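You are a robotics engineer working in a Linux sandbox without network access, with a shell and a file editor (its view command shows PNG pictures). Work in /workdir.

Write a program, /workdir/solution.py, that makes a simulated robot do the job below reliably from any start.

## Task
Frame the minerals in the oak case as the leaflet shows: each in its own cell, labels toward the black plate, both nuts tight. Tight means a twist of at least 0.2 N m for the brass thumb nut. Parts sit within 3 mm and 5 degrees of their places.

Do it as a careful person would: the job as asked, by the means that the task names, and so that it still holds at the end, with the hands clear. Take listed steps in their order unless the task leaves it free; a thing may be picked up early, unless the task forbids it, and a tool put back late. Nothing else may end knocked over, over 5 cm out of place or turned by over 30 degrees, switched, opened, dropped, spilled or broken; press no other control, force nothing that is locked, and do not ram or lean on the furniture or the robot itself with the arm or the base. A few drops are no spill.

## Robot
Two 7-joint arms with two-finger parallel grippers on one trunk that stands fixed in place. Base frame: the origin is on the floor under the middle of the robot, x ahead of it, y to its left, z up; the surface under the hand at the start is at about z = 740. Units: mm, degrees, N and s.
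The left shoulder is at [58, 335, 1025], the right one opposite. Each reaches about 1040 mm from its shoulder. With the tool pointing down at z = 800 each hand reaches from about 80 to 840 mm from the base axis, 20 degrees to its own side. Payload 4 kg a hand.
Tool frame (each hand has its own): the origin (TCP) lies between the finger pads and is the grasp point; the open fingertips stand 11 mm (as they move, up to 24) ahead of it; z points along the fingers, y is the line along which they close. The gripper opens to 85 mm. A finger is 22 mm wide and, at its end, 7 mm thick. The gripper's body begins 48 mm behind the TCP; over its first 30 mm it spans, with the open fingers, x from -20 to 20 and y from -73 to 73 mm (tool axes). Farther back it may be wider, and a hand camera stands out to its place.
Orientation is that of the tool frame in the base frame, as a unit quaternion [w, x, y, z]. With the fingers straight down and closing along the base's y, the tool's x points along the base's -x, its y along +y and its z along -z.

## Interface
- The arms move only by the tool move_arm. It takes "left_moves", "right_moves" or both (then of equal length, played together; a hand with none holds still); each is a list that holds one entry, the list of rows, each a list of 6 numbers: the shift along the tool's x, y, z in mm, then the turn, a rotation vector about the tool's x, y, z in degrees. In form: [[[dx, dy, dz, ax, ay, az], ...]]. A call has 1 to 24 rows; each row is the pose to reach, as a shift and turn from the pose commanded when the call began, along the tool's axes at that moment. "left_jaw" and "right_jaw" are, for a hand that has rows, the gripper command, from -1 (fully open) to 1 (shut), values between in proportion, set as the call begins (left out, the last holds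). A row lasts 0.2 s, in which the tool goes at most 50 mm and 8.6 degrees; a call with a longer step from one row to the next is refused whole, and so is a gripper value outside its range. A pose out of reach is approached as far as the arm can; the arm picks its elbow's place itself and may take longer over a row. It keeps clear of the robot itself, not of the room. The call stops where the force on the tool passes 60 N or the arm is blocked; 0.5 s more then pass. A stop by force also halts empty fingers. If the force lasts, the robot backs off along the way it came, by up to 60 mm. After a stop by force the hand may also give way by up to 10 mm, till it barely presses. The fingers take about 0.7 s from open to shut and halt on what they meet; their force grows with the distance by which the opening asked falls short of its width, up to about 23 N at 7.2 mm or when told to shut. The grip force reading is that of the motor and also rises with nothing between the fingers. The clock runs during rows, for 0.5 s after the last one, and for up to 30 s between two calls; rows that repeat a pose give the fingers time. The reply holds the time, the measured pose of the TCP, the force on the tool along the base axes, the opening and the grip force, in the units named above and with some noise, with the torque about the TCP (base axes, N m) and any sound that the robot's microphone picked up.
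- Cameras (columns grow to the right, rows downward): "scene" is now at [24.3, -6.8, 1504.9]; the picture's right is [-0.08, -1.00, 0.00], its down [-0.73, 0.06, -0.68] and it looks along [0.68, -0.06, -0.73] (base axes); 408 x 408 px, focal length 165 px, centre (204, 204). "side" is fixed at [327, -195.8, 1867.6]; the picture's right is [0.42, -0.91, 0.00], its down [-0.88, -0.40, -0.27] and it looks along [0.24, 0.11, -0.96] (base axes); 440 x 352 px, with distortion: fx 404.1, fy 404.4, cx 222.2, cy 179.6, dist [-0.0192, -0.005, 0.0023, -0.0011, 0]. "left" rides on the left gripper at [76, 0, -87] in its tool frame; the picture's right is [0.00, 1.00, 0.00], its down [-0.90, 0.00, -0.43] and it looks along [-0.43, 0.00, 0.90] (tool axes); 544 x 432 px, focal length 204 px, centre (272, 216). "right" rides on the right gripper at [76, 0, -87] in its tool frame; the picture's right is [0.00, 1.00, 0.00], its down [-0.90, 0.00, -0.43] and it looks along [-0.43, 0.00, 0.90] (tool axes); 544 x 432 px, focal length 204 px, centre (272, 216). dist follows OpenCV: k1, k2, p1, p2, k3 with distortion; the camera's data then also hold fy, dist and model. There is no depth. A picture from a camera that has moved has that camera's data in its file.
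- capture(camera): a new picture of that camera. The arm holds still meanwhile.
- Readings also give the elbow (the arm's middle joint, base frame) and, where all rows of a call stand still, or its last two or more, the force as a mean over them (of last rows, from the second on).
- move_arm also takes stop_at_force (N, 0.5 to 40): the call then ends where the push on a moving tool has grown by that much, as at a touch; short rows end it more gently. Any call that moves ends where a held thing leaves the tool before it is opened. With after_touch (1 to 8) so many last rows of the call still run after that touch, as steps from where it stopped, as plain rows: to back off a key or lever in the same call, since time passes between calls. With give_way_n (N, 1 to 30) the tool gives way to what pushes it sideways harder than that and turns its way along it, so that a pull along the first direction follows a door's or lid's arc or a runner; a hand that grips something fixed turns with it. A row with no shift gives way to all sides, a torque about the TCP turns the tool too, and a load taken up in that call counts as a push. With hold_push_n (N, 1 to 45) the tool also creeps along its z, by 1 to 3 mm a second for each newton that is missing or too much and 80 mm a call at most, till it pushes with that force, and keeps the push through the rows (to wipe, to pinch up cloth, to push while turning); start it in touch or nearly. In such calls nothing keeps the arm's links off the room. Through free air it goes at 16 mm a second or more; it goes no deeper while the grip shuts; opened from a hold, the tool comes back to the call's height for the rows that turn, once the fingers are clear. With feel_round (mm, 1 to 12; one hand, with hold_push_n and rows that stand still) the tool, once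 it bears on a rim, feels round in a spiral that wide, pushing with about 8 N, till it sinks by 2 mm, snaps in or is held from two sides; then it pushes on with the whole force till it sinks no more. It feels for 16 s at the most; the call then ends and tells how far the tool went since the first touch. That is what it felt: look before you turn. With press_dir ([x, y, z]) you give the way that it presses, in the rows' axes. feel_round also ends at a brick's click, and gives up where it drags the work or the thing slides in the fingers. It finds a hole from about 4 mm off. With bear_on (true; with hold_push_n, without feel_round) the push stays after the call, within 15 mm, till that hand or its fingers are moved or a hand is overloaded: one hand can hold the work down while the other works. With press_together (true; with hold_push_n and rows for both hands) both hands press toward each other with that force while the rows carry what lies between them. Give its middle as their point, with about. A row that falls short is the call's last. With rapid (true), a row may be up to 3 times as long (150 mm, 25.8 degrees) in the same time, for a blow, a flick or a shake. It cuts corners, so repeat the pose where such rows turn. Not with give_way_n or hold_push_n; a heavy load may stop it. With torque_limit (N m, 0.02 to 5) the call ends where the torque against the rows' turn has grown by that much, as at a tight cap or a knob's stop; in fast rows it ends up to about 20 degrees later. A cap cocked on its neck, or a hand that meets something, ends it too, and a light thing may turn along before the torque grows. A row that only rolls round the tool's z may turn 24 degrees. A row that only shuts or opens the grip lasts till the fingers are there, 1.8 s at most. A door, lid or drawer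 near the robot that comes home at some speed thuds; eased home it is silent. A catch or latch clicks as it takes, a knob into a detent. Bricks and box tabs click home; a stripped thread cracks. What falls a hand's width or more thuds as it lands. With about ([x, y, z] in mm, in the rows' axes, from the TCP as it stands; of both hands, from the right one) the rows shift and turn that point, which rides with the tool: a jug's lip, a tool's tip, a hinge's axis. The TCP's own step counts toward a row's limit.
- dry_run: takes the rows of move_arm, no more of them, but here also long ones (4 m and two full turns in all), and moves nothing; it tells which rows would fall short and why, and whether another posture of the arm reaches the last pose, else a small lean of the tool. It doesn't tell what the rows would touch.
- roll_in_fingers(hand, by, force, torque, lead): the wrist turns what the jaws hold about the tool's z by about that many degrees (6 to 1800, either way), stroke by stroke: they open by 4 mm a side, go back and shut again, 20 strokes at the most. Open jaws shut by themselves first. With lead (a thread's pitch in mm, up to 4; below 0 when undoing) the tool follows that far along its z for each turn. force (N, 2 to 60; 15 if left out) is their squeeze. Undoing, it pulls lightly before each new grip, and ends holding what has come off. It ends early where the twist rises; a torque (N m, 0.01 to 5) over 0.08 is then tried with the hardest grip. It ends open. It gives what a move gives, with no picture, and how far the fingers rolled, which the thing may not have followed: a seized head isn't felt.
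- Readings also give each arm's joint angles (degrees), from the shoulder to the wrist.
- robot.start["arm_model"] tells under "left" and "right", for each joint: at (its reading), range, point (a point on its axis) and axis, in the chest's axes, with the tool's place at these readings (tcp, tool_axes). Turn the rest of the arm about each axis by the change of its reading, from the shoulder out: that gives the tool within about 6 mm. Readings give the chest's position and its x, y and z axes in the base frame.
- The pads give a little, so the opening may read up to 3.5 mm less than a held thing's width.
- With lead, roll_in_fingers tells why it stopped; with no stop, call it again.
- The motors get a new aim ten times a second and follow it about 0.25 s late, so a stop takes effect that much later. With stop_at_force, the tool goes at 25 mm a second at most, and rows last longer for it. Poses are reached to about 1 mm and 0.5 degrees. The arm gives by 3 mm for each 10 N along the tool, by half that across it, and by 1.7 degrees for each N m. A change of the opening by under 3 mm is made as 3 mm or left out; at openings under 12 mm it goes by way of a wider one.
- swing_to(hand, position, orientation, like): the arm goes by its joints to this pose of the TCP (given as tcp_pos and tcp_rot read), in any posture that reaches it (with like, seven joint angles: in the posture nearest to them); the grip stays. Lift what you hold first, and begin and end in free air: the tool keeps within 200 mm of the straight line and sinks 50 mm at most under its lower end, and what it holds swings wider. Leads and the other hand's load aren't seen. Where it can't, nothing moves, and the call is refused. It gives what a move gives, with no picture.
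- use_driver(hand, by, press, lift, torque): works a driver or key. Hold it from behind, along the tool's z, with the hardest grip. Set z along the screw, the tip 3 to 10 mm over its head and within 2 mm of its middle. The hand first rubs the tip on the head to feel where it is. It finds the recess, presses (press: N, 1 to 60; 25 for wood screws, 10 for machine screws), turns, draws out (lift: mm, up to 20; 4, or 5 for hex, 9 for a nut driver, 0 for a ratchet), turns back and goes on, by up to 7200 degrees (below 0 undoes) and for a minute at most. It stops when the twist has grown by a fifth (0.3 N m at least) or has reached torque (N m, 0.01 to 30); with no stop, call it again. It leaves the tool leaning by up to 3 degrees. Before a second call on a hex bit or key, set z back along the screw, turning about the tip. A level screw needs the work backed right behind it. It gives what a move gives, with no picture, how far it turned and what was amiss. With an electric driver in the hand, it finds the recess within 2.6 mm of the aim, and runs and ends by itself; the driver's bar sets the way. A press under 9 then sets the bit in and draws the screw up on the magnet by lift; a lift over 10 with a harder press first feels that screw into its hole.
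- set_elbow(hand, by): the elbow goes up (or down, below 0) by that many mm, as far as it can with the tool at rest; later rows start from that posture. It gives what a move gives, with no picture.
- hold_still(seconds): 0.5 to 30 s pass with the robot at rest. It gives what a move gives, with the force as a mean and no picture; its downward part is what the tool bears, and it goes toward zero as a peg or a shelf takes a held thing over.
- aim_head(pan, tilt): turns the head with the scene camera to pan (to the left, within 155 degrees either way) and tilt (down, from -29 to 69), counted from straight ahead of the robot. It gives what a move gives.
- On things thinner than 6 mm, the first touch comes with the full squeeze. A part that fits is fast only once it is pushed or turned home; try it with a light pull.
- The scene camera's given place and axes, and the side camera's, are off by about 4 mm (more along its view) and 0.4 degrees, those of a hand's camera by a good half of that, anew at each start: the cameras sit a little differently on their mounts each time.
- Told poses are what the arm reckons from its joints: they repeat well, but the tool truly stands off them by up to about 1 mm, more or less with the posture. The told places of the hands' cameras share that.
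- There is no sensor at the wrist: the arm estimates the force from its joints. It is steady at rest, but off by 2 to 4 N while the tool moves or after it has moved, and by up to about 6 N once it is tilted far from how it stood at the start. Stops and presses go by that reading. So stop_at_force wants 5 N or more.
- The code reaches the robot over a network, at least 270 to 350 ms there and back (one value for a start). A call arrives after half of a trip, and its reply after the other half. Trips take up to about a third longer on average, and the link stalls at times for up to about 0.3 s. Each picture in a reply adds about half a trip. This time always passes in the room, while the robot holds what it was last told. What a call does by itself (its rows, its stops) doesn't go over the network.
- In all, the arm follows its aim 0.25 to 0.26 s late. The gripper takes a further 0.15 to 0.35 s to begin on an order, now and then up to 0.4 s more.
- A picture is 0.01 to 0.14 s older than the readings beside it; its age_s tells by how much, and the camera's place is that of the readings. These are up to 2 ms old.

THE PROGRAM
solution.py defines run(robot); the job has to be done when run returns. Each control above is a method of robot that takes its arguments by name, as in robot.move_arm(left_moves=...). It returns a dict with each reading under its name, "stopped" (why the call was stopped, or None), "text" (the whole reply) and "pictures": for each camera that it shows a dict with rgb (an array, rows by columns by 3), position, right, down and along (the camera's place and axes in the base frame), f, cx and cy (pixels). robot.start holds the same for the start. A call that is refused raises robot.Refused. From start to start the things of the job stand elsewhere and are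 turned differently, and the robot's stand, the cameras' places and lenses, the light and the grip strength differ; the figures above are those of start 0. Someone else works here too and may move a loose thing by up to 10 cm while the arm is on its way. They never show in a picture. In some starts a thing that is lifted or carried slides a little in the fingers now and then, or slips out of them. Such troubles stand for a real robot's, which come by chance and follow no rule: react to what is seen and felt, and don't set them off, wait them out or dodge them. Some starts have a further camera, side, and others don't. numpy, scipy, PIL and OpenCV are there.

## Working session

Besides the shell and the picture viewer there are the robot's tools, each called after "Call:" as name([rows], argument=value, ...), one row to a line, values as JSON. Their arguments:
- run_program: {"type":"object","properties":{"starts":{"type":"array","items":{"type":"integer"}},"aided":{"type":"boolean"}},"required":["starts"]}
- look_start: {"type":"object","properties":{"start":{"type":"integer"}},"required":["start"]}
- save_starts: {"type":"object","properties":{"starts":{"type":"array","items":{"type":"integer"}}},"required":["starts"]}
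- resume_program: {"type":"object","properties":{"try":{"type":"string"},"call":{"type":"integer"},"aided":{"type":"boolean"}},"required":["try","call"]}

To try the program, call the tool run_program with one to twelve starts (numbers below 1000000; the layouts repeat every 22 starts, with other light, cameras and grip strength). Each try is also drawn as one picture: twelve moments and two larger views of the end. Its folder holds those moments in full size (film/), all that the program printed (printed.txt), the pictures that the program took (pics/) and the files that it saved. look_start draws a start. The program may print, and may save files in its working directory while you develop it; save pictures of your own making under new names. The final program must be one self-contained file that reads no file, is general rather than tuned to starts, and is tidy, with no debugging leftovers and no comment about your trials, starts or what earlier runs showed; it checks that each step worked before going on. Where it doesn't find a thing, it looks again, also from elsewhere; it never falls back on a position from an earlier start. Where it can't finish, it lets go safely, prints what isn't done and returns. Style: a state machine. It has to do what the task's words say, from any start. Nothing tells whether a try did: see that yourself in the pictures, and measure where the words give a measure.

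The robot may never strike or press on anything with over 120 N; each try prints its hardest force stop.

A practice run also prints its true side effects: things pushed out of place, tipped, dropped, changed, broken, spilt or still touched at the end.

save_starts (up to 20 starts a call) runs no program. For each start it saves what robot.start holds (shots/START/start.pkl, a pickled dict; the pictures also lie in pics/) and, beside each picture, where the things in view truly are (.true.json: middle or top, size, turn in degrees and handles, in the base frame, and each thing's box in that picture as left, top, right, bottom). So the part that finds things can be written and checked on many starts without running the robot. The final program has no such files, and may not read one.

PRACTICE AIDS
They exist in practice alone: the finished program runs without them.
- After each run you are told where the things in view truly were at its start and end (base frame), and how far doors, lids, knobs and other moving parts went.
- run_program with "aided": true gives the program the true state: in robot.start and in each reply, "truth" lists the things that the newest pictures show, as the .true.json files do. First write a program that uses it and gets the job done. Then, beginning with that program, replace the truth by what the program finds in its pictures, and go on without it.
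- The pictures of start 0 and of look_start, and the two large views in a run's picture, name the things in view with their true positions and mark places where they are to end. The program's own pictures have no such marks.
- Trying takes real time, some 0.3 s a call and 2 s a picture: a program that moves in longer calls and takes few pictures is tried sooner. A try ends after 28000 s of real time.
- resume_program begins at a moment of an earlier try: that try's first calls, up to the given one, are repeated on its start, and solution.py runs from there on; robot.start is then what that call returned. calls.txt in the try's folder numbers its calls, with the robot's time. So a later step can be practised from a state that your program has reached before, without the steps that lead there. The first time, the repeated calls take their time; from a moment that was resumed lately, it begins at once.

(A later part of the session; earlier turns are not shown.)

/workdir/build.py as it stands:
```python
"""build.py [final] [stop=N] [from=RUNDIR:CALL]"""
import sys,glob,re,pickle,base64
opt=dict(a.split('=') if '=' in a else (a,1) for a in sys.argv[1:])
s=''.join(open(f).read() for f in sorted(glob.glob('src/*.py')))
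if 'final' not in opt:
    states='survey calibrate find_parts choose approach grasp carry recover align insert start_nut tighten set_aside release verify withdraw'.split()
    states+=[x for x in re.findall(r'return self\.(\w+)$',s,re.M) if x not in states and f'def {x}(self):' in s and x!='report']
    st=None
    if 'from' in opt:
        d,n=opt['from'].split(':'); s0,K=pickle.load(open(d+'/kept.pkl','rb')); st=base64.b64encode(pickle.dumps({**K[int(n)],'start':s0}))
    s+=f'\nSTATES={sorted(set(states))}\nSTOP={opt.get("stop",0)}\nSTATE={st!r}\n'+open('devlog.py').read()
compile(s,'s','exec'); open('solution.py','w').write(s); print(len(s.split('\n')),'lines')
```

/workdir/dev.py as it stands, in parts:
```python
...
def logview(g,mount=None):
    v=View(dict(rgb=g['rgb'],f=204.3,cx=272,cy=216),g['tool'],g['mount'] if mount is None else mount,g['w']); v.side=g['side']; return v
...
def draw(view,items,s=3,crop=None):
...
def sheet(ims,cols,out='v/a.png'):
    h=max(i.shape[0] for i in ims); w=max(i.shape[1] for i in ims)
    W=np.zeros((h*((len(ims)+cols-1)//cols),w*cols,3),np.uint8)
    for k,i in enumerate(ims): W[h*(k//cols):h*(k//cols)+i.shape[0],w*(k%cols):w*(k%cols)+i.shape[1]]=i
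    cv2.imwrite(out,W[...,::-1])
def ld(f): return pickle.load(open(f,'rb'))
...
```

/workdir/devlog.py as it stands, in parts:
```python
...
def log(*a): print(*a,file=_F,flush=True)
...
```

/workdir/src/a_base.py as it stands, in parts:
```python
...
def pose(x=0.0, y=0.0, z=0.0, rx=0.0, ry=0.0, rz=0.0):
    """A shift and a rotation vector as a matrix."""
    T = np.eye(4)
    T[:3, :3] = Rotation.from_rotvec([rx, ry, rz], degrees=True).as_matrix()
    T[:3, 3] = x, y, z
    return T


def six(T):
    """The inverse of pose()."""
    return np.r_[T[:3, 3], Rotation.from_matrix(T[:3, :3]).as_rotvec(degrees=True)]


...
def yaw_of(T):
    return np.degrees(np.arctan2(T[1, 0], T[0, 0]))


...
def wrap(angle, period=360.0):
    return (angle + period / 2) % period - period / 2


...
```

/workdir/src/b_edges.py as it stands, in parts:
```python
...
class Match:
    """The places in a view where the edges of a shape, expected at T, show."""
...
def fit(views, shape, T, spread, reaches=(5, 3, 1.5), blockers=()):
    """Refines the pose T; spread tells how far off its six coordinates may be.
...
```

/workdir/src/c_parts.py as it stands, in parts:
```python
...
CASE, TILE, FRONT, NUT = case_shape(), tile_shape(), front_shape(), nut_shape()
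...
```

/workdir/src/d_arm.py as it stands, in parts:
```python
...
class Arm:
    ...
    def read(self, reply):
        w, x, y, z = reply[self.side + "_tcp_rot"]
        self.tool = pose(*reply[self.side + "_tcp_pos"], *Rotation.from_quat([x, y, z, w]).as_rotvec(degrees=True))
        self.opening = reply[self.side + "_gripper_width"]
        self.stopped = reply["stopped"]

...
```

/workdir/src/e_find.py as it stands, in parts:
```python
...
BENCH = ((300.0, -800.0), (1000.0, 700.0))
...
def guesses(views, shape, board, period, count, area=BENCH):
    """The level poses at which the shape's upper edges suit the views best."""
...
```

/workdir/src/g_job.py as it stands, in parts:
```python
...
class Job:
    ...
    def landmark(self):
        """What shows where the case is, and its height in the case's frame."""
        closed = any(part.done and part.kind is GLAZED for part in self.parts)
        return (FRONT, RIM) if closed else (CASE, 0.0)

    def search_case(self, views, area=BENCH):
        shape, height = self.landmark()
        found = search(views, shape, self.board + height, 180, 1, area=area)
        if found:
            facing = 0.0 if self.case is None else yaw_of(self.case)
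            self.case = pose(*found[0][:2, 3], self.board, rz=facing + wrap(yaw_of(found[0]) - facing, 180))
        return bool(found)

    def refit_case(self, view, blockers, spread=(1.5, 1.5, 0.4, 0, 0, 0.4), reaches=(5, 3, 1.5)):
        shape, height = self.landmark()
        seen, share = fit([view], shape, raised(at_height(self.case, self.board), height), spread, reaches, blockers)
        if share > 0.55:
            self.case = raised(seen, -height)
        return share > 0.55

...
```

```bash
cd /workdir; python build.py
```

```text
1295 lines
```

Call:
run_program(starts=[0], aided=true)

```text
start 0: the program ran to its end; ended at 311 s after 91 calls; force stops 0; side effects: none; picture: runs/028_start0/film.png
truly, at the start (base frame, mm): oak specimen case middle [563.0, -104.0, 784.0], turned -89.0 degrees; long divider middle [688.0, -102.0, 760.0], turned -89.0 degrees; short divider middle [741.0, 58.0, 760.0], turned -89.0 degrees; short divider middle [743.0, -102.0, 760.0], turned -89.0 degrees; short divider middle [746.0, -262.0, 760.0], turned -89.0 degrees; amethyst specimen middle [580.0, 297.0, 767.0], turned -86.0 degrees; pyrite specimen middle [495.0, 120.0, 766.0], turned -93.0 degrees; malachite specimen middle [670.0, 210.0, 766.0], turned -87.0 degrees; rose quartz specimen middle [492.0, 296.0, 767.0], turned -84.0 degrees; jasper specimen middle [583.0, 121.0, 766.0], turned -91.0 degrees; lapis specimen middle [671.0, 122.0, 766.0], turned -85.0 degrees; calcite specimen middle [494.0, 208.0, 767.0], turned -94.0 degrees; obsidian specimen middle [582.0, 209.0, 767.0], turned -88.0 degrees; glazed oak front middle [629.0, -448.0, 756.0], turned 1.0 degrees; brass thumb nut middle [532.0, -320.0, 756.0],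 turned -89.0 degrees; brass thumb nut middle [607.0, -319.0, 756.0], turned -89.0 degrees
truly, at the end (base frame, mm): oak specimen case middle [563.0, -104.0, 784.0], turned -89.0 degrees; long divider middle [688.0, -102.0, 760.0], turned -89.0 degrees; short divider middle [741.0, 58.0, 760.0], turned -89.0 degrees; short divider middle [743.0, -102.0, 760.0], turned -89.0 degrees; short divider middle [746.0, -262.0, 760.0], turned -89.0 degrees; amethyst specimen middle [580.0, 297.0, 767.0], turned -86.0 degrees; pyrite specimen middle [495.0, 120.0, 766.0], turned -93.0 degrees; malachite specimen middle [670.0, 210.0, 766.0], turned -87.0 degrees; rose quartz specimen middle [492.0, 296.0, 767.0], turned -84.0 degrees; jasper specimen middle [583.0, 121.0, 766.0], turned -91.0 degrees; lapis specimen middle [671.0, 122.0, 766.0], turned -85.0 degrees; calcite specimen middle [494.0, 208.0, 767.0], turned -94.0 degrees; obsidian specimen middle [582.0, 209.0, 767.0], turned -88.0 degrees; glazed oak front middle [629.0, -448.0, 756.0], turned 1.0 degrees; brass thumb nut middle [532.0, -320.0, 756.0], turned -89.0 degrees; brass thumb nut middle [607.0, -319.0, 756.0], turned -89.0 degrees
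Stopped: can't find the case
Not done: long divider, short divider, short divider, short divider, amethyst, pyrite, malachite, rose quartz, jasper, lapis, calcite, obsidian, glazed front, thumb nut, thumb nut
calls 91, pictures 40, 170 s real, tries [0, 0, 0, 0, 0, 0, 0, 0, 0, 0, 0, 0, 0, 0, 0] surveys 5
```

```bash
cd /workdir; head -20 runs/028_start0/log.txt; cat >> dev.py <<'EOF'
def pics(d):
    L=ld(d+'/log.pkl')
    for g in L: g['rgb']=cv2.imdecode(g['rgb'],1)
    return L
def show(d,ids,cols=2,s=2,crop=None,fits=True):
    L=pics(d); ims=[]
    for i in ids:
        g=L[i]; v=logview(g); it=[(Match(v,globals()[n],Q,1.5,b),Q) for n,T,Q,sh,b,who in g['fits']] if fits else []
        im=np.ascontiguousarray(draw(v,it,s,crop)); cv2.putText(im,f"{i} {g['tag']}",(5,20),0,.7,(255,255,0),2); ims.append(im)
    sheet(ims,cols)
EOF
cat > t.py <<'EOF'
exec(open('dev.py').read())
L=pics('runs/028_start0'); V=[logview(g) for g in L[:8]]
print(L[0]['f'])
for sc,T in guesses(V,CASE,749,180,3):
    Q,sh=fit(V,CASE,T,(3,3,0,0,0,3),(3,1.5)); print(sc,six(T),six(Q),sh,[round(fit([v],CASE,T,(3,3,0,0,0,3),(5,3,1.5))[1],2) for v in V])
EOF
python t.py
```

```text
survey  [0s]
  #1 swing<use<survey l 7.5 [ 349.7  379.9 1030.6] [ 0.2 -0.   0.2] F [-0.1  1.8  0.9] w 85.1 0.1 [-17   0  -7 110   0  70  10]  
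  #2 swing<survey r 18.9 [ 469.6 -109.6 1020. ] [  0.1 -30.   -0.1] F [-3.3  0.1  0.1] w 85.1 0.1 [ 39   8  -1 110  30  41 -60]  
  #4 swing<survey r 24.8 [ 469.6 -400.3 1019.9] [  0.1 -30.   -0.2] F [-1.9 -0.1  1.2] w 85.1 0.1 [  1  -2  16 122 -14  32  25]  
  #6 swing<survey r 28.3 [ 600.  -259.7  980. ] [ -0.2 -25.1   0.2] F [-1.1 -0.7  0. ] w 85.1 0.1 [ 10  20   0 100   7  35 -14]  
  #8 swing<survey r 34.0 [ 380.3   -0.1 1000.6] [ -0.2 -35.   -0.1] F [-1.5 -0.1  0.1] w 85.1 0.1 [ 66  14  -1 110  44  50 -95]  
  #10 swing<use<survey r 40.8 [ 350.  -379.9 1030.3] [-0.1 -0.1 -0. ] F [-1.4  0.7  1.2] w 85.1 0.1 [  2  -1  12 110   0  70  10]  
  #11 swing<survey l 45.4 [ 469.9  109.5 1019.7] [ -0.  -29.8  -0.1] F [-0.3 -0.3  1.6] w 85.1 0.1 [ 39   9  -2 110  30  42 -60]  
  #13 swing<survey l 51.3 [ 469.6  399.6 1020. ] [  0.1 -30.1  -0.2] F [-0.1 -0.9 -0.5] w 85.1 0.0 [  0  -2  15 122 -14  31  26]  
  #15 swing<survey l 54.9 [600.1 259.5 979.4] [ -0.  -25.1  -0.2] F [-1.2 -0.6  2.4] w 85.1 0.0 [ 10  20   0 101   7  35 -14]  
  #17 swing<survey l 60.5 [379.7   0.  999.9] [  0.1 -34.9  -0. ] F [ 1.  -0.4  1.4] w 85.1 0.1 [ 67  14   1 111  44  49 -94]  
survey  [33s]
  #19 swing<use<survey l 72.1 [ 349.9  379.9 1030.3] [ 0.1 -0.2 -0.1] F [ 0.4 -0.5  2.4] w 85.1 0.1 [  7  -1  17 110   0  70  10]  
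  #20 swing<survey r 77.4 [429.9 -59.4 989.8] [ -0.2 -29.8  -0.1] F [-0.2  0.9 -1.3] w 85.1 0.0 [ 49  12  -3 112  37  42 -76]  
  #22 swing<survey r 83.3 [ 430.2 -350.   989.8] [ -0.  -29.9  -0. ] F [-1.9  1.  -0.6] w 85.1 0.1 [  0  -5   5 131  -6  24  10]  
  #24 swing<survey r 86.9 [ 559.7 -209.6  949.6] [  0.1 -25.    0.2] F [-1.3 -0.3  0.4] w 85.1 0.0 [ 18  19   0 108  15  29 -29]  
  #26 swing<survey r 92.3 [340.2  49.8 969.7] [ -0.1 -34.9  -0.2] F [ 0.7  0.3 -1. ] w 85.1 0.0 [  75   21    0  108   45   51 -104]  
  #28 swing<use<survey r 99.7 [ 350.2 -379.9 1029.9] [-0.1 -0.1 -0.2] F [-1.7  0.7  1.4] w 85.1 0.1 [  5  -1  15 110   0  70  10]  
  #29 swing<survey l 104.3 [429.6 159.7 989.9] [ -0.  -29.9   0.2] F [-0.6  0.1 -0.1] w 85.1 0.0 [ 32   3  -7 123  34  34 -64]  
  #31 swing<survey l 111.9 [430.3 450.3 990.2] [ -0.3 -29.7  -0.1] F [-0.2 -2.   0.7] w 85.1 0.0 [ -6  -1  23 128 -28  30  51]  
204.3
0.93351704 [ 564.   -104.    749.      0.      0.      1.04] [ 564.25 -104.02  749.      0.      0.      0.99] 0.5433649289099526 [np.float64(1.0), np.float64(0.93), np.float64(0.96), np.float64(0.83), np.float64(0.98), np.float64(0.99), np.float64(1.0), np.float64(0.98)]
0.52284753 [ 564.   -164.    749.      0.      0.      1.04] [ 565.03 -164.09  749.      0.      0.      1.16] 0.3284813197476953 [np.float64(0.57), np.float64(0.56), np.float64(0.52), np.float64(0.56), np.float64(0.65), np.float64(0.37), np.float64(0.58), np.float64(0.63)]
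0.48279524 [562.   -50.   749.     0.     0.     1.04] [561.83 -50.14 749.     0.     0.     1.63] 0.2989090909090909 [np.float64(0.56), np.float64(0.72), np.float64(0.53), np.float64(0.61), np.float64(0.58), np.float64(0.46), np.float64(0.67), np.float64(0.64)]
```

```bash
cd /workdir; python - <<'EOF'
s=open('src/g_job.py').read()
a=s.index('    def search_case'); b=s.index('    def refit_case')
s=s[:a]+'''    def search_case(self, views, area=BENCH):
        """Finds the case anywhere in the area; each view is asked by itself, as the cameras may still be off."""
        shape, height = self.landmark()
        spread = (3, 3, 0, 0, 0, 3)
        (_, T), = guesses(views, shape, self.board + height, 180, 1, area)
        T, _ = fit(views, shape, T, spread)
        if np.median([fit([view], shape, T, spread)[1] for view in views]) < 0.7:
            return False
        facing = 0.0 if self.case is None else yaw_of(self.case)
        self.case = pose(*T[:2, 3], self.board, rz=facing + wrap(yaw_of(T) - facing, 180))
        return True

'''+s[b:]
open('src/g_job.py','w').write(s)
EOF
python build.py
```

```text
1299 lines
```

Call:
run_program(starts=[0], aided=true)

```text
start 0: the program ran to its end; ended at 533 s after 238 calls; force stops 0; side effects: none; picture: runs/029_start0/film.png
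truly, at the start (base frame, mm): oak specimen case middle [563.0, -104.0, 784.0], turned -89.0 degrees; long divider middle [688.0, -102.0, 760.0], turned -89.0 degrees; short divider middle [741.0, 58.0, 760.0], turned -89.0 degrees; short divider middle [743.0, -102.0, 760.0], turned -89.0 degrees; short divider middle [746.0, -262.0, 760.0], turned -89.0 degrees; amethyst specimen middle [580.0, 297.0, 767.0], turned -86.0 degrees; pyrite specimen middle [495.0, 120.0, 766.0], turned -93.0 degrees; malachite specimen middle [670.0, 210.0, 766.0], turned -87.0 degrees; rose quartz specimen middle [492.0, 296.0, 767.0], turned -84.0 degrees; jasper specimen middle [583.0, 121.0, 766.0], turned -91.0 degrees; lapis specimen middle [671.0, 122.0, 766.0], turned -85.0 degrees; calcite specimen middle [494.0, 208.0, 767.0], turned -94.0 degrees; obsidian specimen middle [582.0, 209.0, 767.0], turned -88.0 degrees; glazed oak front middle [629.0, -448.0, 756.0], turned 1.0 degrees; brass thumb nut middle [532.0, -320.0, 756.0], turned -89.0 degrees; brass thumb nut middle [607.0, -319.0, 756.0], turned -89.0 degrees
truly, at the end (base frame, mm): oak specimen case middle [629.0, -63.0, 789.0], turned -147.0 degrees; long divider middle [629.0, -63.0, 771.0], turned -147.0 degrees; short divider middle [654.0, -28.0, 780.0], turned -115.0 degrees; short divider middle [629.0, -63.0, 771.0], turned 123.0 degrees; short divider middle [577.0, -96.0, 769.0], turned 123.0 degrees; amethyst specimen middle [580.0, 297.0, 767.0], turned -86.0 degrees; pyrite specimen middle [495.0, 120.0, 766.0], turned -93.0 degrees; malachite specimen middle [670.0, 210.0, 766.0], turned -87.0 degrees; rose quartz specimen middle [492.0, 296.0, 767.0], turned -84.0 degrees; jasper specimen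 middle [583.0, 121.0, 766.0], turned -91.0 degrees; lapis specimen middle [671.0, 122.0, 766.0], turned -85.0 degrees; calcite specimen middle [494.0, 208.0, 767.0], turned -94.0 degrees; obsidian specimen middle [582.0, 209.0, 767.0], turned -88.0 degrees; glazed oak front middle [629.0, -448.0, 756.0], turned 1.0 degrees; brass thumb nut middle [532.0, -320.0, 756.0], turned -89.0 degrees; brass thumb nut middle [607.0, -319.0, 756.0], turned -89.0 degrees
Stopped: can't find the case
Not done: short divider, amethyst, pyrite, malachite, rose quartz, jasper, lapis, calcite, obsidian, glazed front, thumb nut, thumb nut
calls 238, pictures 76, 370 s real, tries [1, 1, 1, 1, 0, 0, 0, 0, 0, 0, 0, 0, 0, 0, 0] surveys 1
```

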